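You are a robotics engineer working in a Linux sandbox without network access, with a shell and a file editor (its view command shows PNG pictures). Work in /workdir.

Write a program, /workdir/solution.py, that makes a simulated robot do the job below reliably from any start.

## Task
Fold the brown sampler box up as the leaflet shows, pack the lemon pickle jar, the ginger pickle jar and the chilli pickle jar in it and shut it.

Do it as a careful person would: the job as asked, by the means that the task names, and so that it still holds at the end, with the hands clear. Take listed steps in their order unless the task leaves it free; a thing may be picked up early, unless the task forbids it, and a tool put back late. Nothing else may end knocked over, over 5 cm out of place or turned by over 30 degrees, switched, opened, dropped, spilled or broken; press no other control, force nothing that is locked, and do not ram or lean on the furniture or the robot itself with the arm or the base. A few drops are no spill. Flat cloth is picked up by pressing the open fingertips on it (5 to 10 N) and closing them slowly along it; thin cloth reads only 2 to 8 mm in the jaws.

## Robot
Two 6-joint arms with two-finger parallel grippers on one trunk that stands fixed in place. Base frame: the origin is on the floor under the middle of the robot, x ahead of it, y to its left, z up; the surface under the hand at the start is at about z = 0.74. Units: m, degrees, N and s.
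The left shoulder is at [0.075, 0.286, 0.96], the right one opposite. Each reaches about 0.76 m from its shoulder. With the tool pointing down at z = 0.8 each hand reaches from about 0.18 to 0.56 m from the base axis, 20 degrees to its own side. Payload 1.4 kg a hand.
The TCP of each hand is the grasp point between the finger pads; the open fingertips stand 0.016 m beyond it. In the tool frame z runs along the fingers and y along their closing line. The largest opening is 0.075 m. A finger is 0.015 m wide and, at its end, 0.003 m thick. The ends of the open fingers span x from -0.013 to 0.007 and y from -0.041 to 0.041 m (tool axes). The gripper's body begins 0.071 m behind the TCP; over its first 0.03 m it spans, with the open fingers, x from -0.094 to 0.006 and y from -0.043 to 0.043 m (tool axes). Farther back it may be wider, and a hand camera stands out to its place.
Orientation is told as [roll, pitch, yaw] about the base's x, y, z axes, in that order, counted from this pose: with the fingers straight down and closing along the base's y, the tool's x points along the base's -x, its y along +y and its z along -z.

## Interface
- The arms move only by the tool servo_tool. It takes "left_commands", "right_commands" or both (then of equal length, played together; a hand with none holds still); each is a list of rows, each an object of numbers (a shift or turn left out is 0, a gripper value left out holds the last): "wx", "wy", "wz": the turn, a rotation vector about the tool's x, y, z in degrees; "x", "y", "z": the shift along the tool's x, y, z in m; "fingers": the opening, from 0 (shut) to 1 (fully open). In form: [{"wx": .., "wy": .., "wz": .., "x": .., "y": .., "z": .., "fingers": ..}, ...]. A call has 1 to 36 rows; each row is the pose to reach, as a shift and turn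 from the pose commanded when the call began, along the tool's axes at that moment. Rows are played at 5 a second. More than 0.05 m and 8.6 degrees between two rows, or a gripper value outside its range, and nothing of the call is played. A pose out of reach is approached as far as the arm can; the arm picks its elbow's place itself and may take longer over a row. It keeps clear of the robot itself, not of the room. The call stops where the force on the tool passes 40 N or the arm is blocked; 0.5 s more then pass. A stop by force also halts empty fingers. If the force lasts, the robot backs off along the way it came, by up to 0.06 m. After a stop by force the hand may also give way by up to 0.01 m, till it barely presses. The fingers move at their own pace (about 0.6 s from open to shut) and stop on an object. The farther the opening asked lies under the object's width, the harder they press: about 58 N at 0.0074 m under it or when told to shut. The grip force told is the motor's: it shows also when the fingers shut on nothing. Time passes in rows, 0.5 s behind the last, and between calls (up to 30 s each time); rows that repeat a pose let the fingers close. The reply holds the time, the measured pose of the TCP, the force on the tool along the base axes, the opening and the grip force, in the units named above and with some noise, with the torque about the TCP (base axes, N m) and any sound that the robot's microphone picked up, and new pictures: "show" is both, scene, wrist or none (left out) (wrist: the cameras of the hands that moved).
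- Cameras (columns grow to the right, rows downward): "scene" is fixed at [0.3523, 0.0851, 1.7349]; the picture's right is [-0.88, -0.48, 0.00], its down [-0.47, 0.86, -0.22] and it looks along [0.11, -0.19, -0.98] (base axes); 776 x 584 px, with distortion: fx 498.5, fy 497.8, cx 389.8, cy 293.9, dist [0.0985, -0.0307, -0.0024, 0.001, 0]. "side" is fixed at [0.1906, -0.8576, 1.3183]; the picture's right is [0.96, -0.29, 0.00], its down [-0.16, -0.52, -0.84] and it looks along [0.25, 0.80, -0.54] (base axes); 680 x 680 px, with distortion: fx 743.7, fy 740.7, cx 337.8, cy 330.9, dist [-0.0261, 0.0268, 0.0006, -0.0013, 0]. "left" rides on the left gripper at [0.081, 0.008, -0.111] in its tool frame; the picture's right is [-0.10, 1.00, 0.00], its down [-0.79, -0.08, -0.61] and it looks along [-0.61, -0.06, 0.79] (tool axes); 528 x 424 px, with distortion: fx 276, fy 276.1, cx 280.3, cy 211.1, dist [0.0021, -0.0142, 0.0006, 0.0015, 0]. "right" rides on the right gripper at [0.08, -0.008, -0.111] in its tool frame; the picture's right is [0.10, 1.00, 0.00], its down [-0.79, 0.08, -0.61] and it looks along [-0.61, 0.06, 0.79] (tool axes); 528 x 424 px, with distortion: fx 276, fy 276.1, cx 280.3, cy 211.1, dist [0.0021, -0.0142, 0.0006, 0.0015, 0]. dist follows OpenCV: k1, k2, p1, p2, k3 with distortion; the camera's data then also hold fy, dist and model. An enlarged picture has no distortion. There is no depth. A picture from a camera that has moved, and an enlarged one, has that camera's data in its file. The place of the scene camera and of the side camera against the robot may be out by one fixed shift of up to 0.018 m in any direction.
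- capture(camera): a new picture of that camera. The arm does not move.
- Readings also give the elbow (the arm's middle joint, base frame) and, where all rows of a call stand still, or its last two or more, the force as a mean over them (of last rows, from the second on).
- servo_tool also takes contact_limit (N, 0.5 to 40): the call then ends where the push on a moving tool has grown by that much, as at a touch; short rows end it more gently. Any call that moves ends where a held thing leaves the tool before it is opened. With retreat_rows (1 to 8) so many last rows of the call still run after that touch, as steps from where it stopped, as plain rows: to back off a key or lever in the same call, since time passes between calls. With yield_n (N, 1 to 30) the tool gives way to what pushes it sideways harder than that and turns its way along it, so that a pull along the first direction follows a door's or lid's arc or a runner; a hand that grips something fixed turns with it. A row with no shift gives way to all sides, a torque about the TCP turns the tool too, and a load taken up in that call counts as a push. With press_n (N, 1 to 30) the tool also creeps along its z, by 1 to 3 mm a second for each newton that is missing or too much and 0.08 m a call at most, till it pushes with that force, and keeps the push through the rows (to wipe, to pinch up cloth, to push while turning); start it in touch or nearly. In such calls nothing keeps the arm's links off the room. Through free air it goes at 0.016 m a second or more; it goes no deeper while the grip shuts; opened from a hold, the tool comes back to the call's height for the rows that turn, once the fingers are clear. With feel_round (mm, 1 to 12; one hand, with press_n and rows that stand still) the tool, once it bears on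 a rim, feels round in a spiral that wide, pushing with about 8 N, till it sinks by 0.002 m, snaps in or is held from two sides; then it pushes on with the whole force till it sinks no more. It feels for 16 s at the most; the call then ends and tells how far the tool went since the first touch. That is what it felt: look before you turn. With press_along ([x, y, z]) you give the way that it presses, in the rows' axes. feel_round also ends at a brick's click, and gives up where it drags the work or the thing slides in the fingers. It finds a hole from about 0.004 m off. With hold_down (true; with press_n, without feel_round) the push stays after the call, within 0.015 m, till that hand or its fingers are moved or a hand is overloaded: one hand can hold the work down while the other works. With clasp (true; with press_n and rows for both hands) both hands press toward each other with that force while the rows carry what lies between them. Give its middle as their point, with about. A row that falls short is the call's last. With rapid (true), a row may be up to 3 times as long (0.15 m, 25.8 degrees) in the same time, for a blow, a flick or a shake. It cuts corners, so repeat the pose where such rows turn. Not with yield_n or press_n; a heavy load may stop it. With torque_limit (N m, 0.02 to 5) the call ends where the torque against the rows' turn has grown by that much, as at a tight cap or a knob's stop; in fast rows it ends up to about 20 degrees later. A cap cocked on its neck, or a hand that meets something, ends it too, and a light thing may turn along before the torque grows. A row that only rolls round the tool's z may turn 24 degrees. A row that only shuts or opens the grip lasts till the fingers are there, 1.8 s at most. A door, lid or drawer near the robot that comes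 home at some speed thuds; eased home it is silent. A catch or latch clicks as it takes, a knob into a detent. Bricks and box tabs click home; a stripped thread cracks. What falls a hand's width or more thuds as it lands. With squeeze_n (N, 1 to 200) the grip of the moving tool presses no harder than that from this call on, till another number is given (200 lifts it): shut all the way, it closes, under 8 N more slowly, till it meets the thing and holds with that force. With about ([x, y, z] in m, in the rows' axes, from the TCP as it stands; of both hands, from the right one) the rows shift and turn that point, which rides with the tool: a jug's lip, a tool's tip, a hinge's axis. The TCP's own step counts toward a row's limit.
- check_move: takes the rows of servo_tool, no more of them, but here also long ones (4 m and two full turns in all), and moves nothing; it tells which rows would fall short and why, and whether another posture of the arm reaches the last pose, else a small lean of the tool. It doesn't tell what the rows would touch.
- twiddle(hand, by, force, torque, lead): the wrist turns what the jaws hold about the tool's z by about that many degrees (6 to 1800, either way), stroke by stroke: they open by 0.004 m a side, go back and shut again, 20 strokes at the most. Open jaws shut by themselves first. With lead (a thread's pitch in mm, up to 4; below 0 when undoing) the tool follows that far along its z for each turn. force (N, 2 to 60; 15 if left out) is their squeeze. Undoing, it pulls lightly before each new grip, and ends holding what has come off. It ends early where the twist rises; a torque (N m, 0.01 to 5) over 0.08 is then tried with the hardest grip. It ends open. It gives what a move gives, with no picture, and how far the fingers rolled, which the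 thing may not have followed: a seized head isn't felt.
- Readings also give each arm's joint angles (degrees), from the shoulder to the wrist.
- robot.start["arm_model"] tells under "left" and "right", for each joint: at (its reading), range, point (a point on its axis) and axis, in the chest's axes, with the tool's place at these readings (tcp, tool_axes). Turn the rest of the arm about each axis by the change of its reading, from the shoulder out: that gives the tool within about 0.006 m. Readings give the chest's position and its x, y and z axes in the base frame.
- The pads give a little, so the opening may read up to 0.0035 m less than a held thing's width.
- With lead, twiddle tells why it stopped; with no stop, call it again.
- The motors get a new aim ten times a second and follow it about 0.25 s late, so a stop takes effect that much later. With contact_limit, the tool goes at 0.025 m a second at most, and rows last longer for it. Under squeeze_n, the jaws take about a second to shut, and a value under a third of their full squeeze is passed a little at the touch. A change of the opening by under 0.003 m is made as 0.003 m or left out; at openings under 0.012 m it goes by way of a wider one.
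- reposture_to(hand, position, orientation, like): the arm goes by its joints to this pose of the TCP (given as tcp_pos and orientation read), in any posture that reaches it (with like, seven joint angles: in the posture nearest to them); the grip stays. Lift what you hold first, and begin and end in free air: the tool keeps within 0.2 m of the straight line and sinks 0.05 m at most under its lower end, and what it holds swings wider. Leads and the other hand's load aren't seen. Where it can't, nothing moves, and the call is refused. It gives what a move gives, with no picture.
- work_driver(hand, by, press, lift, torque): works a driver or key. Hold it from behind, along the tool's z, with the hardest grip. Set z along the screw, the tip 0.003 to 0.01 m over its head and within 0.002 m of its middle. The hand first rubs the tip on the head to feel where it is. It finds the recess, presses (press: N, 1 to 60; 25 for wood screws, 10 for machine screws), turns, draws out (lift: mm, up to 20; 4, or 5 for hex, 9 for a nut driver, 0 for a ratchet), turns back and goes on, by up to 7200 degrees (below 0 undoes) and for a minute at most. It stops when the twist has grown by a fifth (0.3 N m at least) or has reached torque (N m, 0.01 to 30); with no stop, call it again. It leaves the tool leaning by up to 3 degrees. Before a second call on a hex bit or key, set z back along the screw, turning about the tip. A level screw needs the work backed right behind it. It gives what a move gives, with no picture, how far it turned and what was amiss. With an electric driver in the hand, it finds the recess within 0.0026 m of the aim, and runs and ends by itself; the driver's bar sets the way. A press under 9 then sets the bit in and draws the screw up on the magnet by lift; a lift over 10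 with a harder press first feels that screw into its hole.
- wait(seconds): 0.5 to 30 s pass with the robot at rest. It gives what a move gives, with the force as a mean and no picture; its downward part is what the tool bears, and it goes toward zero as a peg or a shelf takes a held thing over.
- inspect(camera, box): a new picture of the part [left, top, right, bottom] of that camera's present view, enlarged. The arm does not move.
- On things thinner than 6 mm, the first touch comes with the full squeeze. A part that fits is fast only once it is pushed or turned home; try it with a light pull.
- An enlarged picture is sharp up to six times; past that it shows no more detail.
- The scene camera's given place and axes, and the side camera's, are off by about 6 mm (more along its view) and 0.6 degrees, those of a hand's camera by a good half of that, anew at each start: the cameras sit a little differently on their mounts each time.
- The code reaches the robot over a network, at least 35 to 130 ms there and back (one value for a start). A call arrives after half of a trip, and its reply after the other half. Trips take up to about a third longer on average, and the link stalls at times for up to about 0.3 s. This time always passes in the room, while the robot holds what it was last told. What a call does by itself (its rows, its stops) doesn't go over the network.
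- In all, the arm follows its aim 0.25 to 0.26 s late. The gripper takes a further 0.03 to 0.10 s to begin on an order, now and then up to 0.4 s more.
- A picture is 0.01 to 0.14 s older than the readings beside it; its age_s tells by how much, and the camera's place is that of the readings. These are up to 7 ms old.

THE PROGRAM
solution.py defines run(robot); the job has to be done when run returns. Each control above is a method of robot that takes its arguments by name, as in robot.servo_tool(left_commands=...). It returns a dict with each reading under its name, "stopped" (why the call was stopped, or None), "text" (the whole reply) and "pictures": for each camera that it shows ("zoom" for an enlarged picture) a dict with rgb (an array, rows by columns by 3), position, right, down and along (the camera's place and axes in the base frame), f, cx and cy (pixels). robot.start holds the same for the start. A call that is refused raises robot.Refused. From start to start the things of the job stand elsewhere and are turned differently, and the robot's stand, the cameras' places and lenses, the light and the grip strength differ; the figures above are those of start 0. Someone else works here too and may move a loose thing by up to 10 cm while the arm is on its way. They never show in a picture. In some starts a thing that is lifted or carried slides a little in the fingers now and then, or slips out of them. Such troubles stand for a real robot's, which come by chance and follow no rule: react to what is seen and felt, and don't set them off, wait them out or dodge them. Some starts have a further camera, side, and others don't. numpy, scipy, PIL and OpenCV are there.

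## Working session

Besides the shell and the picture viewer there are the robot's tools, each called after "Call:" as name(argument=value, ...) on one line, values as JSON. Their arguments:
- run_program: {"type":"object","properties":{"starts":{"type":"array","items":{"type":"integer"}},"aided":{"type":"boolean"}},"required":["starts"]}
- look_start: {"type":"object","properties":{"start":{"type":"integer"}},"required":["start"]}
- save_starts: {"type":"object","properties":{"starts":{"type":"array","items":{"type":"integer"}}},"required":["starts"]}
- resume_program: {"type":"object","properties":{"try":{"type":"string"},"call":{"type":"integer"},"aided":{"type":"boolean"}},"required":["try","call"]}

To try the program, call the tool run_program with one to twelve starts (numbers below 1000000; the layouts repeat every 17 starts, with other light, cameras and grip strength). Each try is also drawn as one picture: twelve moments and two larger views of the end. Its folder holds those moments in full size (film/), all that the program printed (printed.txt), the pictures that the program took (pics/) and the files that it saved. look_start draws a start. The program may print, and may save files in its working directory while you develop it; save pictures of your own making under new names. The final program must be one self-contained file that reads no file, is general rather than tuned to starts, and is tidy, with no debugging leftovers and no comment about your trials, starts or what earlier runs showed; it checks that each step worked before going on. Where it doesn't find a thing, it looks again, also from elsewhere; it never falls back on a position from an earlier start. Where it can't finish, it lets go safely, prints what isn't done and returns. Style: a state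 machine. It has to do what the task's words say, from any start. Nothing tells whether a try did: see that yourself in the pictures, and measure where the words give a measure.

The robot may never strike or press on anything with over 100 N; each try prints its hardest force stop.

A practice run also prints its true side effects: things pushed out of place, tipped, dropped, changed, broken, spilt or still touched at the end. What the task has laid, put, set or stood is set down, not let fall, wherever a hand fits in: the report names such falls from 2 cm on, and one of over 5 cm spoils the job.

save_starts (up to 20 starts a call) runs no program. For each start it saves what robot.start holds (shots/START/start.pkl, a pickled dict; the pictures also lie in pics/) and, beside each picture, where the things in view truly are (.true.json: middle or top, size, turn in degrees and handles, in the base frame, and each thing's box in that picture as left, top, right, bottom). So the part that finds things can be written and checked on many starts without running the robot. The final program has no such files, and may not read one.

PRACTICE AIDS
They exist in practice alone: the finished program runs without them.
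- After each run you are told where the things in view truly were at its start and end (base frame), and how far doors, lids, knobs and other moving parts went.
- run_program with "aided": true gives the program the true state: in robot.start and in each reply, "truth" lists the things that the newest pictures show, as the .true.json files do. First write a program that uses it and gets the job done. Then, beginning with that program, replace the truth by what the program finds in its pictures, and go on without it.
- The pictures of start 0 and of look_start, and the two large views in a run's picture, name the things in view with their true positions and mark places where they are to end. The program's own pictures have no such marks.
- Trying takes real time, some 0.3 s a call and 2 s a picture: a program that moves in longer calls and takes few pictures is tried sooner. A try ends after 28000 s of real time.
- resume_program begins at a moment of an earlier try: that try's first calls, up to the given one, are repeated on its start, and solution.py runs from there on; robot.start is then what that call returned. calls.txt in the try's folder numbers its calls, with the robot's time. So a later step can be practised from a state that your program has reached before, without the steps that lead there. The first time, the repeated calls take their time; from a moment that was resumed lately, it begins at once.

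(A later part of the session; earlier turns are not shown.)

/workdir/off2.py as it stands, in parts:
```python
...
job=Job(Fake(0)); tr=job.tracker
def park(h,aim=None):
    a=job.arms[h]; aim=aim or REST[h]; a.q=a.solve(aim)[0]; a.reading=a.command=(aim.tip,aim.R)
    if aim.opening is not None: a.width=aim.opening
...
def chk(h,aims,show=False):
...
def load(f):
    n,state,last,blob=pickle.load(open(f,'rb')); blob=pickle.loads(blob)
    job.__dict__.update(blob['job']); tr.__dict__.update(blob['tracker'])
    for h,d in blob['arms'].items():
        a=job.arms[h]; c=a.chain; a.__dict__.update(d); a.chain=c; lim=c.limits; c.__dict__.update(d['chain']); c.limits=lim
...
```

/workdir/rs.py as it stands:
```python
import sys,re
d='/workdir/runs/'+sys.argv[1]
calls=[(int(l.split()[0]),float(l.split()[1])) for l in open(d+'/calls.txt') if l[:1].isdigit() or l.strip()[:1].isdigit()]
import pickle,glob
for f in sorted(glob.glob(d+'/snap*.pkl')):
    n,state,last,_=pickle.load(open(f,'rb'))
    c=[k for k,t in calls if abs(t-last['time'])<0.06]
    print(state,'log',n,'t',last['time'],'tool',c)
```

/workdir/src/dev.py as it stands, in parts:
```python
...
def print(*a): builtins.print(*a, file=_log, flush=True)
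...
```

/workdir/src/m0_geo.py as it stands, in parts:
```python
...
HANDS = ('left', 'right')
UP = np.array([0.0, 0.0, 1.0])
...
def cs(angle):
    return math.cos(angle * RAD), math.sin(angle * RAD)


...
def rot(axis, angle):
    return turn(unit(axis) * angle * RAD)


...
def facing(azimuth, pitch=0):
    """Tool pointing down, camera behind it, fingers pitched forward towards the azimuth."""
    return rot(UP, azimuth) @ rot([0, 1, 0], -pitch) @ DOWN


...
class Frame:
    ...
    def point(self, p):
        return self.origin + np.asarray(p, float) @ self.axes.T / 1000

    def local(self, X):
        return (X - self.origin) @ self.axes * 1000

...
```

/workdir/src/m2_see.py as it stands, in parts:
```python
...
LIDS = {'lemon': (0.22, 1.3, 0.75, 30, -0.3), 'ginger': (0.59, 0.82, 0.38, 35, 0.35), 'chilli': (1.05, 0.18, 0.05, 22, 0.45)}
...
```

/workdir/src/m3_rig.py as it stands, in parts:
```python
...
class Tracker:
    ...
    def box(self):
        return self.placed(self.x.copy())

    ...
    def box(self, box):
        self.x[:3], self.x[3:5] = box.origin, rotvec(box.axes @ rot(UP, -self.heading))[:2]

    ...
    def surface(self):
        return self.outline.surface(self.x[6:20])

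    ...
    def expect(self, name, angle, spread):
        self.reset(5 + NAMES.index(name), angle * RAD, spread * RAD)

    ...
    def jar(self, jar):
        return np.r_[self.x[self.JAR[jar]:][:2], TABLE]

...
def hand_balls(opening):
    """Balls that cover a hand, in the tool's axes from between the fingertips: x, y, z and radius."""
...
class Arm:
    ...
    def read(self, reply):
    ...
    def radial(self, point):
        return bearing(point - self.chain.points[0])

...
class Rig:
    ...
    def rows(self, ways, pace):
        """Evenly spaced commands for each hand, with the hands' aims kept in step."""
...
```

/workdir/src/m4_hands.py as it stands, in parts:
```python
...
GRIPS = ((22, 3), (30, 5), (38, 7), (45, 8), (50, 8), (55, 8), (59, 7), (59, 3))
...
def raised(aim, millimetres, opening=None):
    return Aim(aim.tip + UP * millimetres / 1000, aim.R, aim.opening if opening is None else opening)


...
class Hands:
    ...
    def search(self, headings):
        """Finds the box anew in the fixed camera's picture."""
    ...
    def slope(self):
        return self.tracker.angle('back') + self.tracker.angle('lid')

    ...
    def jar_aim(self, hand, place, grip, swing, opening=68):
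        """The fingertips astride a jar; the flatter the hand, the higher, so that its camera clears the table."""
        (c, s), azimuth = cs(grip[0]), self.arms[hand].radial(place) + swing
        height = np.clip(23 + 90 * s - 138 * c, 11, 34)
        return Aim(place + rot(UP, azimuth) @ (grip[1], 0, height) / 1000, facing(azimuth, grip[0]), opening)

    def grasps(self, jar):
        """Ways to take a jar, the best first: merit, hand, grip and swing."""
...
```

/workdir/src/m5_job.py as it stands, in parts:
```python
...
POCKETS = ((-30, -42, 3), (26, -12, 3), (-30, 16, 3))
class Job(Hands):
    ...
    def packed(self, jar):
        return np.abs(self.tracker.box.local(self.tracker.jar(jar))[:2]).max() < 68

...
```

```bash
cd /workdir && grep -E "claw_wall|pinch_wall" runs/115_start169/trace.txt | cut -c1-110; echo; grep -E "claw_wall" runs/115_start153/trace.txt | head -14 | cut -c1-110; echo; grep -hE " claw_wall:158[5-8]" runs/115_start{147,155,168}/trace.txt | cut -c1-110 | head -44; sed -n 1583,1590p solution.py | cut -c1-120
```

```text
35 claw_wall:1580 r tip[  -2. -108.    1.] F[-0.  2. 19.] |20| w74.6 g0
36 claw_wall:1583 r tip[  -4. -105.   -2.] F[ 3. -1. 29.] |29| w51.3 g7
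37 claw_wall:1585 r tip[  -3. -106.   -2.] F[ 1. -4. 29.] |29| w45.4 g25
38 claw_wall:1587 r tip[ -5. -95.  20.] F[-1. 12. 32.] |34| w45.2 g24
39 claw_wall:1588 r tip[  -0. -107.   37.] F[ 5. -2. -1.] |6| w73.8 g0
43 claw_wall:1580 r tip[  -1. -108.    0.] F[-1.  3. 18.] |19| w73.4 g0
44 claw_wall:1583 r tip[  -4. -104.   -2.] F[ 1.  0. 26.] |26| w50.7 g4
45 claw_wall:1585 r tip[  -4. -102.   -3.] F[ 4. -2. 28.] |28| w37.7 g12
47 claw_wall:1587 r tip[ -8. -99.  19.] F[1. 2. 8.] |9| w30.3 g5
68 claw_wall:1580 r tip[  -2. -108.    0.] F[-1.  2. 20.] |20| w74.6 g0
69 claw_wall:1583 r tip[  -4. -105.   -2.] F[ 3.  0. 29.] |29| w50.7 g4
70 claw_wall:1585 r tip[  -5. -103.   -3.] F[ 5. -1. 30.] |30| w38.8 g6
71 claw_wall:1587 r tip[ -3. -94.  14.] F[ 1. 13. 29.] |32| w29.9 g0
72 claw_wall:1588 r tip[  -0. -108.   36.] F[ 6. -1. -2.] |6| w73.4 g0
76 pinch_wall:1596 r tip[  -1. -107.    4.] F[-0. -2. 16.] |16| w55.6 g1
77 pinch_wall:1597 r tip[ -1. -85.  11.] F[ 0. -1.  1.] |1| w8.3 g1
78 pinch<pinch_wall:1598 r tip[ -2. -84.  10.] F[ 3. -2.  4.] |5| w2.0 g51
80 carry<pinch_wall:1602 r tip[ -18. -157.    9.] F[-0.  4. 14.] |15| w2.0 g51
83 carry<pinch_wall:1602 r tip[ -5. -84.  11.] F[-1.  2. 17.] |17| w2.0 g51
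94 claw_wall:1580 r tip[-54. 100.   0.] F[ 4. -2. 29.] |29| w73.3 g0
95 claw_wall:1583 r tip[-57. 106.  -4.] F[ 3.  4. 32.] |33| w51.2 g7
96 claw_wall:1585 r tip[-57. 107.  -4.] F[ 4.  4. 30.] |30| w48.6 g23
97 claw_wall:1587 r tip[-53. 109.   2.] F[ 3.  3. 21.] |22| w58.5 g0
119 claw_wall:1580 r tip[-53.  99.   1.] F[ 1. -4. 28.] |28| w74.5 g0
120 claw_wall:1583 r tip[-56. 104.  -4.] F[ 3.  2. 29.] |30| w52.0 g12
121 claw_wall:1585 r tip[-57. 105.  -4.] F[ 4.  5. 30.] |31| w48.3 g22
122 claw_wall:1587 r tip[-52. 105.   1.] F[ 3.  3. 18.] |19| w53.7 g1
144 claw_wall:1580 r tip[-54. 100.   0.] F[ 4. -4. 30.] |30| w74.5 g0
145 claw_wall:1583 r tip[-57. 105.  -4.] F[ 1.  4. 31.] |32| w52.4 g14
146 claw_wall:1585 r tip[-58. 106.  -4.] F[ 4.  5. 31.] |32| w50.2 g21
147 claw_wall:1587 r tip[-53. 107.   2.] F[ 3.  3. 19.] |19| w54.1 g0

35 claw_wall:1580 r tip[  -1. -105.    3.] F[-4.  3. 14.] |15| w74.9 g0
36 claw_wall:1583 r tip[   1. -106.    1.] F[ 1. -2. 23.] |23| w50.9 g6
37 claw_wall:1585 r tip[   2. -107.    1.] F[-2. -2. 23.] |23| w45.2 g23
38 claw_wall:1587 r tip[ -1. -97.  22.] F[ 0.  7. 25.] |26| w44.8 g20
39 claw_wall:1588 r tip[  -1. -104.   43.] F[ 4. -3. -1.] |5| w73.2 g0
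43 claw_wall:1580 r tip[  -0. -105.    4.] F[-2.  2. 15.] |15| w72.8 g0
44 claw_wall:1583 r tip[   0. -104.    3.] F[-1.  1. 19.] |19| w49.2 g1
45 claw_wall:1585 r tip[   1. -105.    5.] F[ 2. -1.  3.] |4| w43.7 g1
66 claw_wall:1580 r tip[  -1. -105.    3.] F[-3.  4. 13.] |14| w74.5 g0
67 claw_wall:1583 r tip[   1. -105.    2.] F[-3.  2. 19.] |20| w49.6 g1
68 claw_wall:1585 r tip[   2. -105.    3.] F[ 1. -2. 19.] |19| w39.0 g21
69 claw_wall:1587 r tip[  1. -96.  20.] F[-1.  7. 20.] |21| w35.9 g19
70 claw_wall:1588 r tip[  -1. -104.   43.] F[ 1. -2. -1.] |3| w73.2 g0
89 claw_wall:1580 r tip[-51. 105.   3.] F[-2. -2. 17.] |17| w73.2 g0

37 claw_wall:1585 r tip[ -23. -107.    2.] F[-2. -2. 22.] |22| w44.4 g20
38 claw_wall:1587 r tip[-25. -99.  22.] F[-0.  6. 24.] |25| w44.4 g23
39 claw_wall:1588 r tip[ -27. -105.   45.] F[ 2. -2. -1.] |3| w73.8 g0
45 claw_wall:1585 r tip[ -24. -104.    2.] F[-1. -1. 20.] |20| w38.9 g19
46 claw_wall:1587 r tip[-27. -94.  21.] F[-4.  7. 21.] |23| w32.7 g16
47 claw_wall:1588 r tip[ -27. -102.   42.] F[ 3. -3.  0.] |4| w73.1 g0
69 claw_wall:1585 r tip[-50. 106.   3.] F[ 0.  3. 25.] |26| w49.2 g21
70 claw_wall:1587 r tip[-51.  98.  21.] F[-3. -1. 23.] |23| w44.9 g22
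71 claw_wall:1588 r tip[-52. 106.  42.] F[ 2.  1. -1.] |3| w73.4 g0
77 claw_wall:1585 r tip[-50. 106.   3.] F[-0.  5. 25.] |25| w42.1 g20
78 claw_wall:1587 r tip[-52.  99.  21.] F[-4. -3. 22.] |22| w39.1 g20
79 claw_wall:1588 r tip[-51. 107.  43.] F[1. 1. 0.] |2| w73.8 g0
48 claw_wall:1585 r tip[   1. -104.    1.] F[ 1. -3. 23.] |23| w47.7 g23
49 claw_wall:1587 r tip[ -1. -94.  22.] F[-1.  3. 22.] |22| w44.5 g21
50 claw_wall:1588 r tip[  -1. -103.   44.] F[ 2. -2. -1.] |3| w73.3 g0
56 claw_wall:1585 r tip[   2. -105.    3.] F[ 1. -3. 20.] |20| w40.0 g21
57 claw_wall:1587 r tip[ -1. -94.  21.] F[-0.  7. 21.] |22| w36.8 g21
58 claw_wall:1588 r tip[  -0. -103.   43.] F[ 5. -4. -1.] |6| w73.0 g0
79 claw_wall:1585 r tip[-51. 106.   3.] F[ 1.  4. 23.] |23| w49.3 g20
80 claw_wall:1587 r tip[-52.  98.  20.] F[-4. -1. 22.] |22| w45.1 g21
81 claw_wall:1588 r tip[-52. 105.  43.] F[ 2. -0. -0.] |2| w73.9 g0
87 claw_wall:1585 r tip[-50. 106.   3.] F[-2.  4. 19.] |19| w42.2 g21
88 claw_wall:1587 r tip[-51.  99.  19.] F[ 1. -6. 21.] |22| w40.0 g22
89 claw_wall:1588 r tip[-52. 105.  43.] F[ 2.  0. -1.] |3| w73.6 g0
95 claw_wall:1585 r tip[-50. 100.   2.] F[-0.  0. 18.] |18| w31.7 g4
96 claw_wall:1587 r tip[-51.  92.  12.] F[-2. -2. 19.] |19| w22.7 g0
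97 claw_wall:1588 r tip[-52. 105.  44.] F[ 2.  1. -2.] |3| w73.3 g0
60 claw_wall:1585 r tip[   2. -105.    0.] F[ 0. -2. 24.] |25| w45.6 g25
61 claw_wall:1587 r tip[  1. -95.  20.] F[ 1.  8. 24.] |26| w44.5 g21
62 claw_wall:1588 r tip[  -2. -104.   43.] F[ 2. -2. -1.] |3| w74.1 g0
68 claw_wall:1585 r tip[   2. -102.    2.] F[-1.  1. 19.] |19| w35.7 g7
72 claw_wall:1587 r tip[  2. -93.  13.] F[-0.  2. 21.] |21| w26.9 g0
73 claw_wall:1588 r tip[  -0. -101.   38.] F[ 1. -3. -2.] |3| w73.1 g0
95 claw_wall:1585 r tip[-50. 108.   3.] F[ 0.  4. 24.] |24| w47.3 g24
96 claw_wall:1587 r tip[-51. 100.  19.] F[ 2. -3. 22.] |22| w45.2 g21
97 claw_wall:1588 r tip[-51. 104.  43.] F[ 2.  0. -1.] |2| w74.1 g0
103 claw_wall:1585 r tip[-50. 107.   3.] F[-1.  3. 20.] |20| w40.5 g19
104 claw_wall:1587 r tip[-52.  98.  18.] F[-3. -4. 22.] |23| w39.4 g21
105 claw_wall:1588 r tip[-51. 104.  43.] F[1. 1. 0.] |1| w73.1 g0
111 claw_wall:1585 r tip[-50. 102.   2.] F[-2.  0. 17.] |17| w30.9 g4
112 claw_wall:1587 r tip[-51.  94.  10.] F[-2. -1. 19.] |19| w21.8 g0
113 claw_wall:1588 r tip[-51. 104.  43.] F[ 2.  1. -1.] |2| w73.4 g0
        self.go('right', [self.over_wall(-10, level, 61.5, 12)] + [self.over_wall(-3, level, 49.5, n) for n in (12, 12, 
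        self.tracker.loosen(2, **{wall: 15})
        self.go('right', [Aim(opening=gap) for gap in steps(49.5, span - 10, 3.5) + [span - 10] for _ in range(3)], sque
        width, tip = arm.width, inner_tip()
        self.go('right', [self.clawing(crease, tip, lean, width, newtons) for lean in [88.5] + steps(88.5, top, 6) + [to
        self.go('right', [crease.finger(tip, top, 57.5, force=-UP * 10)] * 2 + [crease.finger(tip + UP * 5, top, 59.5)]
                + [crease.finger(tip + (-9, 0, 8), lean, 68) for lean in steps(top, 86.5)] + [self.over_wall(-14, 45, 73
        self.measure(wall, (angle / 2 + 28, angle, 72), 'right')
```

```bash
cd /workdir && grep -E "nudg|look_out|pack|pick" runs/115_start163/trace.txt | cut -c1-110 | tail -22; sed -n '/== pack call 309/,/== recover/p' runs/115_start163/log.txt | cut -c1-200; python3 rs.py 115_start163 | tail -12;  python3 rs.py 115_start169 | head -20; sed -n '/== pack call 292/,/== lower/p' runs/115_start155/log.txt | cut -c1-200 | head -40
```

```text
282 set_down<pack:1978 l tip[-27. -50.  80.] F[ 1.  3. -1.] |3| w42.8 g54
285 set_down<pack:1978 l tip[-28. -52.  14.] F[1. 1. 2.] |2| w42.8 g54
286 set_down<pack:1978 l tip[-28. -43.  93.] F[ 0. -0. -2.] |2| w53.6 g0
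291 travel<look_out:1317 l tip[ 219. -158.  111.] F[ 1. 10. -1.] |10| w74.8 g0
293 travel<pick:1380 l tip[ 217. -221.   68.] F[ 0. -6. -2.] |6| w74.8 g0
298 travel<look_out:1317 l tip[ 256. -158.  112.] F[ 0. -5.  1.] |5| w74.8 g0
300 travel<pick:1380 l tip[ 256. -171.   66.] F[  0. -10.  -1.] |10| w74.8 g0
302 pick<pack:1977 l tip[ 259. -189.   13.] F[-1.  9.  1.] |9| w67.6 g0
303 pinch<pick:1388 l tip[ 259. -188.   12.] F[-0.  5. -0.] |5| w42.8 g54
304 set_down<pack:1978 l tip[ 29. -17.  79.] F[-1. -4. -2.] |4| w42.8 g54
307 set_down<pack:1978 l tip[ 29. -19.  13.] F[2. 4. 3.] |6| w42.8 g54
308 set_down<pack:1978 l tip[ 28. -11.  95.] F[ 0. -0. -3.] |3| w54.0 g0
313 travel<look_out:1317 l tip[ 138. -151.  110.] F[ 1. 10. -1.] |10| w74.8 g0
316 travel<look_out:1317 r tip[  -4. -194.  111.] F[-6.  8.  0.] |10| w74.4 g0
319 travel<nudge_jar:1435 l tip[ 155. -336.   69.] F[0. 7. 1.] |7| w0.0 g41
321 nudge_jar<shift_jar:1442 l tip[  90. -326.   67.] F[-0. -5. -2.] |6| w0.0 g42
325 travel<look_out:1317 l tip[ 108. -146.  111.] F[ 2. 10. -1.] |10| w75.2 g0
328 travel<look_out:1317 r tip[ -27. -211.  112.] F[-6.  7. -0.] |9| w74.4 g0
349 travel<look_out:1317 l tip[ 106. -145.  111.] F[ 1. 11. -2.] |11| w75.2 g0
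352 travel<look_out:1317 r tip[ -28. -211.  111.] F[-5.  7.  0.] |8| w74.4 g0
373 travel<look_out:1317 l tip[ 108. -144.  111.] F[ 2.  9. -1.] |9| w75.2 g0
376 travel<look_out:1317 r tip[ -27. -210.  113.] F[-5.  7. -1.] |8| w74.4 g0
== pack call 309 t716 cpu141
  a126 S find_jars<pack:1966 s0.88 z2 fla=69+11
== pack call 321 t761 cpu150
  a132 R look_out<look_at_jar:1367 NONE
TROUBLE the chilli jar is out of reach [('pack', 1976), ('shift_jar', 1442), ('nudge_jar', 1431)]
  a133-135 
pack: the chilli jar is out of reach
== recover call 332 t788 cpu159
flap log 259 t 612.9 tool [258]
pack log 272 t 645.5 tool [272]
pack log 287 t 673.5 tool [286]
pack log 294 t 687.2 tool [293]
pack log 309 t 716.4 tool [308]
pack log 321 t 761.0 tool [321]
recover log 332 t 788.2 tool [328]
clear_table log 345 t 818.9 tool [345]
pack log 346 t 818.9 tool [345]
recover log 356 t 841.1 tool [352]
clear_table log 369 t 871.2 tool [369]
pack log 370 t 871.2 tool [369]
survey log 0 t 0.0 tool []
clear_table log 18 t 41.7 tool [18]
clear_table log 30 t 62.0 tool [30]
claw_wall log 31 t 62.0 tool [30]
claw_wall log 40 t 87.7 tool [39, 40]
recover log 50 t 102.2 tool [47]
clear_table log 64 t 130.2 tool [64, 65]
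claw_wall log 65 t 130.2 tool [64, 65]
claw_wall log 73 t 150.5 tool [72, 73]
pinch_wall log 75 t 154.2 tool [74]
bend_wall log 85 t 168.7 tool [83]
claw_wall log 90 t 191.6 tool [88]
recover log 100 t 222.4 tool [97]
clear_table log 114 t 248.0 tool [114]
claw_wall log 115 t 248.0 tool [114]
recover log 125 t 271.5 tool [122, 123]
clear_table log 139 t 297.6 tool [139]
claw_wall log 140 t 297.6 tool [139]
== pack call 292 t680 cpu130
  a114 L look_out<look_at_jar:1367 NONE
  a115 L pick<shift_jar:1450 NONE
  a116 L set_down<shift_jar:1451 NONE
== pack call 305 t711 cpu138
  a119 L look_out<look_at_jar:1367 NONE
  a120 L pick<shift_jar:1450 NONE
  a121 L set_down<shift_jar:1451 NONE
== pack call 318 t735 cpu143
  a124 L look_out<look_at_jar:1367 NONE
  a125 L pick<shift_jar:1450 NONE
  a126 L set_down<shift_jar:1451 NONE
== pack call 331 t763 cpu150
  a129 L look_out<look_at_jar:1367 NONE
  a130 L pick<shift_jar:1450 NONE
  a131 L set_down<shift_jar:1451 NONE
== pack call 344 t792 cpu159
  a134 L look_out<look_at_jar:1367 NONE
  a135 L pick<shift_jar:1450 NONE
  a136 L set_down<shift_jar:1451 NONE
== pack call 357 t820 cpu167
  a139 L look_out<look_at_jar:1367 NONE
  a140 L pick<shift_jar:1450 NONE
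  a141 L set_down<shift_jar:1451 NONE
== pack call 370 t846 cpu173
  a142 S place_box:1956 0:12.3/0.74 lid=38-2
  a144 L look_out<look_at_jar:1367 NONE
  a145 L pick<shift_jar:1450 NONE
  a146 L set_down<shift_jar:1451 NONE
== pack call 383 t875 cpu181
  a149 L look_out<look_at_jar:1367 NONE
  a150 L pick<pack:1977 NONE
  a151 SL set_down<pack:1978 0:19.7/0.63 15:19.7/0.63 NBea=89+3
== pack call 398 t907 cpu191
== lower_lid call 401 t911 cpu192
```

```bash
cd /workdir && cat > t56.py <<'E'
exec(open('off2.py').read())
np.set_printoptions(precision=3,suppress=True)
for n in (292,305,318,331,370,383):
    load('runs/115_start155/snap%d.pkl'%n)
    for h in HANDS: park(h)
    out=[j for j in LIDS if not job.packed(j)]
    job.stowed={jar: tr.box.local(tr.jar(jar)) for jar in LIDS if jar not in out}
    pocket = max(POCKETS, key=lambda pocket: min([50] + [np.linalg.norm(other - pocket) for other in job.stowed.values()]))
    print(n,out,tr.jar(out[0]),pocket,{k:v.round() for k,v in job.stowed.items()},[(round(g[0]),)+g[1:] for g in job.grasps(out[0])[:4]], job.slope())
    if n==305:
      for hand in HANDS:
        for grip in GRIPS[:5]:
            place=tr.box.point(pocket); to=tr.heading-90-job.arms[hand].radial(place); aim=job.jar_aim(hand,place,grip,to,56)
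            job.found.discard(out[0]); print('   ',hand,grip,chk(hand,[aim,raised(aim,66)])); job.found.add(out[0])
E
python3 t56.py
```

```text
292 ['lemon'] [0.6  0.13 0.74] (-30, 16, 3) {'ginger': array([-31., -49.,   0.]), 'chilli': array([ 26., -14.,   0.])} [(13, 'left', (30, 5), 0), (11, 'left', (38, 7), 0), (10, 'left', (30, 5), 25), (10, 'left', (22, 3), 0)] 51.86745188935316
305 ['lemon'] [0.598 0.126 0.74 ] (-30, 16, 3) {'ginger': array([-31., -45.,   0.]), 'chilli': array([ 26., -12.,   1.])} [(13, 'left', (22, 3), 0), (13, 'left', (30, 5), 0), (11, 'left', (38, 7), 0), (10, 'left', (30, 5), 25)] 49.866370790752114
    left (22, 3) (45, {'table': 12, 'wall': 302, 'jar': 1, 'leaflet': 139, 'chest': 71, 'head': 86, 'card': -1, 'arm': 216}, array([ 50.374,  42.424,  79.854,  41.651, 103.424,  34.193]))
    left (30, 5) (57, {'table': 12, 'wall': 308, 'jar': 2, 'leaflet': 139, 'chest': 61, 'head': 71, 'card': -1, 'arm': 218}, array([ 52.165,  37.496,  90.374,  29.7  , 108.585,  34.15 ]))
    left (38, 7) (63, {'table': 11, 'wall': 314, 'jar': 2, 'leaflet': 138, 'chest': 55, 'head': 59, 'card': -4, 'arm': 224}, array([ 54.049,  42.244, 103.243,   5.683, 113.933,  33.486]))
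    left (45, 8) (58, {'table': 10, 'wall': 317, 'jar': 3, 'leaflet': 139, 'chest': 50, 'head': 51, 'card': -5, 'arm': 227}, array([ 55.768,  41.256, 109.863,  -5.728, 118.703,  32.296]))
    left (50, 8) (55, {'table': 10, 'wall': 320, 'jar': 4, 'leaflet': 139, 'chest': 45, 'head': 47, 'card': -5, 'arm': 230}, array([ 57.058,  41.279, 114.161, -14.331, 122.143,  31.059]))
    right (22, 3) (54, {'table': 12, 'wall': 268, 'jar': 1, 'leaflet': 139, 'chest': 70, 'head': 77, 'card': -1, 'arm': 181}, array([ 41.188,  25.405, 106.759,  33.03 , 106.334,  56.771]))
    right (30, 5) (57, {'table': 11, 'wall': 282, 'jar': 2, 'leaflet': 138, 'chest': 61, 'head': 67, 'card': -1, 'arm': 169}, array([ 44.435,  31.947, 116.859,  12.569, 113.743,  58.364]))
    right (38, 7) (53, {'table': 11, 'wall': 295, 'jar': 2, 'leaflet': 138, 'chest': 54, 'head': 59, 'card': -4, 'arm': 159}, array([ 47.626,  31.347, 121.447,   5.061, 121.431,  59.386]))
    right (45, 8) (49, {'table': 10, 'wall': 307, 'jar': 3, 'leaflet': 138, 'chest': 50, 'head': 54, 'card': -5, 'arm': 150}, array([ 50.511,  31.791, 124.966,  -1.749, 128.387,  59.935]))
    right (50, 8) (44, {'table': 10, 'wall': 315, 'jar': 4, 'leaflet': 139, 'chest': 45, 'head': 49, 'card': -5, 'arm': 142}, array([ 52.634,  32.68 , 127.186,  -6.792, 133.474,  60.119]))
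318 ['lemon'] [0.598 0.126 0.74 ] (-30, 16, 3) {'ginger': array([-32., -44.,   0.]), 'chilli': array([ 25., -11.,   1.])} [(13, 'left', (22, 3), 0), (13, 'left', (30, 5), 0), (11, 'left', (38, 7), 0), (10, 'left', (30, 5), 25)] 49.847614718139624
331 ['lemon'] [0.598 0.126 0.74 ] (-30, 16, 3) {'ginger': array([-31., -45.,   0.]), 'chilli': array([ 25., -11.,   1.])} [(13, 'left', (22, 3), 0), (13, 'left', (30, 5), 0), (11, 'left', (38, 7), 0), (10, 'left', (30, 5), 25)] 49.84173450228106
370 ['lemon'] [0.598 0.126 0.74 ] (-30, 16, 3) {'ginger': array([-32., -44.,   0.]), 'chilli': array([ 25., -11.,   1.])} [(13, 'left', (22, 3), 0), (13, 'left', (30, 5), 0), (11, 'left', (38, 7), 0), (10, 'left', (30, 5), 25)] 49.84958226271943
383 ['lemon'] [0.599 0.126 0.74 ] (-30, 16, 3) {'ginger': array([-31., -45.,   0.]), 'chilli': array([ 24., -11.,   1.])} [(13, 'left', (30, 5), 0), (13, 'left', (22, 3), 0), (11, 'left', (38, 7), 0), (10, 'left', (30, 5), 25)] 49.88750074751441
```

```bash
cd /workdir && cat > t57.py <<'E'
exec(open('off2.py').read())
load('runs/115_start155/snap305.pkl')
for h in HANDS: park(h)
tr.leaflet=None
for n,a in (('near back ear',90),('far back ear',90),('back',12),('lid',42)): tr.expect(n,a,1)
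card=cKDTree(tr.surface()); card2=cKDTree(tr.surface()[tr.surface()[:,2]>8])
def balls(p,grip,yaw,z=0,opening=56):
    (c,s)=cs(grip[0]); az=-90+yaw; h=np.clip(23+90*s-138*c,11,34)
    tip=np.r_[p,3]+rot(UP,az)@(grip[1],0,h+z); B=hand_balls(opening)*1000
    return tip+B[:,:3]@facing(az,grip[0]).T,B[:,3]
def room(p,others,grip,yaw):
    out=[99,99]
    for z in (0,20,45):
        C,r=balls(p,grip,yaw,z)
        out[0]=min(out[0],(card2.query(C)[0]-1.5-r).min())
        for o in others:
            out[1]=min(out[1],(np.hypot(np.maximum(np.linalg.norm(C[:,:2]-o,axis=1)-22,0),np.maximum(C[:,2]-43,0))-r).min())
    return out
def table(P,yaws=(0,0,0)):
    for i,p in enumerate(P): print(p,yaws[i],[np.round(room(np.array(p,float),np.array(P[:i],float).reshape(-1,2),g,yaws[i])).tolist() for g in GRIPS[:7]])
table([(-30,-42),(26,-12),(-30,16)])
def score(x):
    P=x[:6].reshape(3,2); s=[]
    for i,p in enumerate(P):
        for k,g in enumerate((GRIPS[0],GRIPS[2],GRIPS[4])): s.append(min(room(p,P[:i],g,x[6+i]))+(0,1,4)[k])
        s+=[(75-22-abs(p[1]))-6,(73-22-p[0])-6,(81-22+p[0])-6]+[np.linalg.norm(p-o)-44-7 for o in P[:i]]
    s=np.array(s); return -np.log(np.exp(-s/1.5).sum())*1.5
rng=np.random.default_rng(0)
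for x in ([-30,-42,26,-12,-30,16,0,0,0],[20,-42,-24,-10,20,20,0,0,0],[-28,-42,28,-42,0,12,0,0,0],[-28,-42,28,-42,0,12,-25,25,0],[0,-44,-28,8,28,8,0,-20,20]):
    x=np.array(x,float); b=score(x)
    for k in range(500):
        y=x+rng.normal(size=9)*rng.choice([1,3])*np.r_[np.ones(6),np.full(3,2)]*(rng.random(9)<.5); y[6:]=np.clip(y[6:],-30,30); s=score(y)
        if s>b: x,b=y,s
    print(round(b,1)); x=x.round(); table(x[:6].reshape(3,2).tolist(),x[6:])
E
python3 t57.py
```

```text
(-30, -42) 0 [[8.0, 99.0], [7.0, 99.0], [6.0, 99.0], [6.0, 99.0], [2.0, 99.0], [0.0, 99.0], [4.0, 99.0]]
(26, -12) 0 [[5.0, 2.0], [5.0, 3.0], [5.0, 4.0], [2.0, 5.0], [-0.0, 6.0], [1.0, 6.0], [6.0, 7.0]]
(-30, 16) 0 [[9.0, 1.0], [6.0, 2.0], [5.0, 2.0], [2.0, 4.0], [-0.0, 5.0], [1.0, 5.0], [5.0, 6.0]]
4.0
[-33.0, -40.0] -7.0 [[8.0, 99.0], [8.0, 99.0], [8.0, 99.0], [8.0, 99.0], [3.0, 99.0], [1.0, 99.0], [4.0, 99.0]]
[28.0, -14.0] 13.0 [[7.0, 6.0], [7.0, 6.0], [8.0, 6.0], [8.0, 6.0], [7.0, 7.0], [9.0, 7.0], [11.0, 9.0]]
[-32.0, 19.0] -12.0 [[7.0, 7.0], [6.0, 7.0], [6.0, 8.0], [7.0, 8.0], [5.0, 9.0], [3.0, 10.0], [6.0, 11.0]]
5.0
[23.0, -38.0] 7.0 [[10.0, 99.0], [10.0, 99.0], [10.0, 99.0], [8.0, 99.0], [4.0, 99.0], [2.0, 99.0], [6.0, 99.0]]
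[-41.0, -12.0] 13.0 [[6.0, 7.0], [7.0, 9.0], [7.0, 11.0], [7.0, 12.0], [6.0, 13.0], [6.0, 14.0], [8.0, 15.0]]
[23.0, 22.0] 5.0 [[9.0, 9.0], [9.0, 11.0], [10.0, 12.0], [7.0, 13.0], [6.0, 14.0], [3.0, 14.0], [7.0, 15.0]]
2.8
[-36.0, -39.0] -7.0 [[5.0, 99.0], [5.0, 99.0], [6.0, 99.0], [6.0, 99.0], [3.0, 99.0], [2.0, 99.0], [5.0, 99.0]]
[28.0, -24.0] 7.0 [[5.0, 5.0], [5.0, 5.0], [5.0, 6.0], [4.0, 6.0], [3.0, 6.0], [4.0, 6.0], [8.0, 8.0]]
[-2.0, 27.0] 1.0 [[31.0, 7.0], [24.0, 11.0], [16.0, 13.0], [9.0, 14.0], [4.0, 15.0], [2.0, 15.0], [6.0, 17.0]]
2.8
[-34.0, -40.0] -4.0 [[6.0, 99.0], [6.0, 99.0], [6.0, 99.0], [7.0, 99.0], [3.0, 99.0], [1.0, 99.0], [5.0, 99.0]]
[32.0, -23.0] 15.0 [[4.0, 5.0], [4.0, 5.0], [5.0, 5.0], [5.0, 5.0], [5.0, 6.0], [7.0, 7.0], [9.0, 9.0]]
[-0.0, 25.0] 4.0 [[31.0, 6.0], [24.0, 10.0], [16.0, 12.0], [9.0, 12.0], [4.0, 13.0], [2.0, 14.0], [6.0, 16.0]]
4.7
[21.0, -39.0] 1.0 [[11.0, 99.0], [10.0, 99.0], [9.0, 99.0], [7.0, 99.0], [4.0, 99.0], [2.0, 99.0], [6.0, 99.0]]
[-38.0, -1.0] -28.0 [[10.0, 8.0], [9.0, 9.0], [10.0, 10.0], [10.0, 10.0], [12.0, 11.0], [10.0, 11.0], [14.0, 12.0]]
[29.0, 19.0] 14.0 [[6.0, 8.0], [7.0, 8.0], [7.0, 8.0], [7.0, 9.0], [4.0, 10.0], [2.0, 11.0], [6.0, 11.0]]
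```

```bash
cd /workdir && grep -E "roll_front|lock_front" runs/115_start153/trace.txt | cut -c1-100 | sed -n '10,60p'; for s in 147 150 155 168; do sed -n '/== press_lid/,/== inspect/p' runs/115_start$s/log.txt | cut -c1-150 | grep -v "^  a"; done; grep -h "press_lid.*tip" runs/115_start147/trace.txt
```

```text
179 roll_front:1753 l tip[79. 39. 21.] F[-1. -5. -1.] |5| w12.9 g1
180 roll_front:1756 l tip[81. 39. 21.] F[-1. -1.  1.] |1| w8.6 g40
181 roll_front:1756 l tip[81. 39. 21.] F[-1. -1. -0.] |1| w8.6 g40
182 roll_front:1756 l tip[81. 39. 21.] F[-0. -1.  0.] |1| w8.6 g40
183 roll_front:1756 l tip[81. 39. 21.] F[-1. -1.  1.] |2| w8.6 g40
184 roll_front:1756 l tip[81. 39. 21.] F[-0. -1.  0.] |1| w8.6 g40
185 roll_front:1756 l tip[81. 39. 21.] F[-1. -1. -0.] |1| w8.6 g40
186 roll_front:1756 l tip[81. 39. 21.] F[-0. -1.  1.] |2| w8.6 g40
187 roll_front:1756 l tip[81. 39. 21.] F[-0. -0. -1.] |1| w8.6 g40
188 press_far_wall<roll_front:1759 r tip[-47. -81.  22.] F[-4.  3.  8.] |9| w2.1 g58
189 let_go<roll_front:1760 r tip[-58. -82.  93.] F[ 1.  0. -1.] |1| w27.9 g0
192 lock_front:1773 r tip[ 81. -49.  55.] F[-3.  1. 16.] |16| w0.0 g44
193 lock_front:1776 r tip[ 81. -49.  54.] F[-2.  0. 21.] |22| w0.0 g44
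195 lock_front:1776 r tip[ 81. -49.  54.] F[-2.  0. 25.] |25| w0.0 g44
197 lock_front:1776 r tip[ 81. -48.  52.] F[-1. -0. 29.] |29| w0.0 g44
199 lock_front:1776 r tip[ 81. -48.  52.] F[-2.  1. 30.] |31| w0.0 g44
201 lock_front:1776 r tip[ 80. -48.  52.] F[-1.  1. 29.] |29| w0.0 g44
203 lock_front:1776 r tip[ 81. -48.  52.] F[-2.  2. 30.] |30| w0.0 g44
205 lock_front:1776 r tip[ 80. -48.  51.] F[-1.  1. 31.] |31| w0.0 g44
207 lock_front:1776 r tip[ 80. -48.  51.] F[-2.  1. 31.] |31| w0.0 g44
209 lock_front:1778 r tip[ 80. -48.  98.] F[ 0.  0. -1.] |1| w0.0 g44
233 take_far_wall<roll_front:1729 r tip[-41. -83.  23.] F[-1.  1.  3.] |3| w39.7 g0
235 travel<roll_front:1737 l tip[114.  43. 104.] F[1. 1. 1.] |2| w60.0 g0
236 roll_front:1738 l tip[84. 25. 55.] F[ 0. -3. -0.] |3| w60.0 g0
237 press_far_wall<roll_front:1739 r tip[-42. -88.  21.] F[-2.  2.  6.] |7| w2.1 g58
238 press_far_wall<roll_front:1739 r tip[-43. -89.  20.] F[-3.  3. 11.] |12| w2.1 g58
239 roll_front:1740 l tip[74. 24. 44.] F[ 0. -2.  2.] |3| w60.0 g0
240 press_far_wall<roll_front:1741 r tip[-42. -83.  22.] F[ 2. -2.  7.] |8| w2.1 g58
241 press_far_wall<roll_front:1741 r tip[-44. -83.  21.] F[-0.  2. 12.] |13| w2.1 g58
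242 roll_front:1742 l tip[74. 26. 44.] F[-1. -1. -1.] |2| w60.0 g0
243 roll_front:1743 l tip[74. 26. 18.] F[1. 5. 1.] |5| w31.0 g0
244 roll_front:1746 l tip[84. 25. 12.] F[-2. -2.  2.] |4| w8.7 g46
246 roll_front:1753 l tip[78. 35. 23.] F[-1. -7. -3.] |8| w12.9 g2
247 roll_front:1756 l tip[80. 36. 22.] F[-1. -5.  0.] |5| w8.6 g58
248 roll_front:1756 l tip[81. 36. 22.] F[-2. -3.  0.] |4| w9.1 g10
249 press_far_wall<roll_front:1759 r tip[-42. -82.  22.] F[-0. -1.  2.] |2| w2.1 g58
250 let_go<roll_front:1760 r tip[-53. -83.  94.] F[ 0.  1. -4.] |4| w27.9 g0
253 lock_front:1773 r tip[ 83. -47.  55.] F[ 4. -0. 14.] |15| w0.0 g44
254 lock_front:1776 r tip[ 83. -48.  53.] F[ 1. -0. 21.] |21| w0.0 g43
256 lock_front:1778 r tip[ 82. -47.  98.] F[ 2.  0. -2.] |2| w0.0 g44
258 let_go<lock_front:1784 l tip[80. 55. 89.] F[ 1. -1. -2.] |2| w28.3 g0
== press_lid call 350 t772 cpu163
    press_lid:2042 r tip[60.  1. 77.] F[-2.  2. -2.] w0.0 g45 a139
    press_lid:2042 r tip[85. -0. 80.] F[-1. -0. -0.] w0.0 g46 a140
    press_lid:2042 r tip[81. -1. 80.] F[-3.  0. -1.] w0.0 g45 a141
== inspect call 360 t801 cpu164
== press_lid call 345 t752 cpu144
    press_lid:2042 r tip[61. -1. 77.] F[ 1. -1. -3.] w0.0 g40 a136
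    press_lid:2042 r tip[84.  0. 78.] F[-2.  1. -2.] w0.0 g40 a137 top=82-5 inn=98+4 fla=84+4
    press_lid:2042 r tip[78.  2. 80.] F[-2.  1. -2.] w0.0 g40 a138
== inspect call 355 t781 cpu145
== press_lid call 417 t941 cpu197
    press_lid:2042 r tip[60. -1. 77.] F[-0. -1. -2.] w0.0 g44 a163 lid=95-8 fla=85+4
    press_lid:2042 r tip[83. -1. 78.] F[ 2. -0. -1.] w0.0 g43 a164 top=93-16 inn=87+15
    press_lid:2042 r tip[80. -1. 78.] F[ 3. -1. -2.] w0.0 g44 a165
== inspect call 427 t970 cpu198
== press_lid call 419 t883 cpu177
    press_lid:2042 r tip[59.  1. 79.] F[ 6. -3. -1.] w0.0 g37 a161 lid=95-5 fla=85+3 Nwa=90-1
    press_lid:2042 r tip[84. -0. 78.] F[ 4. -2. -0.] w0.0 g38 a162 top=85-8 inn=94+8
    press_lid:2042 r tip[79.  1. 78.] F[ 5. -3. -0.] w0.0 g38 a163
== inspect call 429 t910 cpu178
354 press_lid:2042 r tip[60.  1. 77.] F[-2.  2. -2.] |3| w0.0 g45
356 press_lid:2042 r tip[85. -0. 80.] F[-1. -0. -0.] |1| w0.0 g46
358 press_lid:2042 r tip[81. -1. 80.] F[-3.  0. -1.] |3| w0.0 g45
```

```bash
cd /workdir && python3 - <<'E'
import glob,re
for f in sorted(glob.glob('runs/11[35]_start*/trace.txt')+glob.glob('runs/109_start*/trace.txt')):
    L=open(f).read().split('\n'); out=[]; 
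    idx=[i for i,l in enumerate(L) if ' lock_front:' in l]
    if not idx: continue
    i=idx[0]; rows=[l for l in L[:i] if re.match(r'\d+ roll_front:\d+ l',l)]
    last=rows[-1].split()[1]; R=[re.search(r'w(\S+) g(\d+)',l).group(0) for l in rows if l.split()[1]==last]
    print(f[5:17],R,len([l for l in L if re.match(r'\d+ lock_front:\d+ r',l)])-2)
E
grep -n "^18[0-3]" runs/115_start153/calls.txt | cut -c1-400
```

```text
109_start112 ['w9.4 g9'] 0
109_start120 ['w9.2 g9'] 1
109_start121 ['w9.2 g9'] 1
109_start123 ['w9.2 g9'] 1
109_start124 ['w8.8 g35'] 11
109_start126 ['w9.1 g9'] 1
113_start142 ['w8.6 g50', 'w9.1 g10'] 0
113_start144 ['w8.8 g53', 'w9.2 g12'] 0
113_start145 ['w8.7 g50', 'w9.1 g10'] 2
113_start146 ['w8.6 g53', 'w9.2 g9'] 1
113_start147 ['w8.5 g46', 'w9.2 g10'] 2
113_start148 ['w8.5 g54', 'w9.2 g9'] 1
113_start149 ['w8.6 g55', 'w9.4 g9'] 1
113_start150 ['w8.6 g56', 'w9.2 g9'] 1
115_start147 ['w8.5 g60', 'w9.2 g10'] 2
115_start150 ['w8.6 g56', 'w9.2 g9'] 1
115_start153 ['w8.6 g40', 'w8.6 g40', 'w8.6 g40', 'w8.6 g40', 'w8.6 g40', 'w8.6 g40', 'w8.6 g40', 'w8.6 g40'] 11
115_start155 ['w8.6 g56', 'w9.3 g10'] 1
115_start156 ['w8.5 g57', 'w9.2 g10'] 0
115_start163 ['w8.4 g54', 'w9.2 g9'] 0
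115_start168 ['w8.5 g53', 'w9.2 g12'] 1
180:180 425.5 s servo_tool
181:181 427.1 s servo_tool
182:182 428.6 s servo_tool
183:183 430.2 s servo_tool
```

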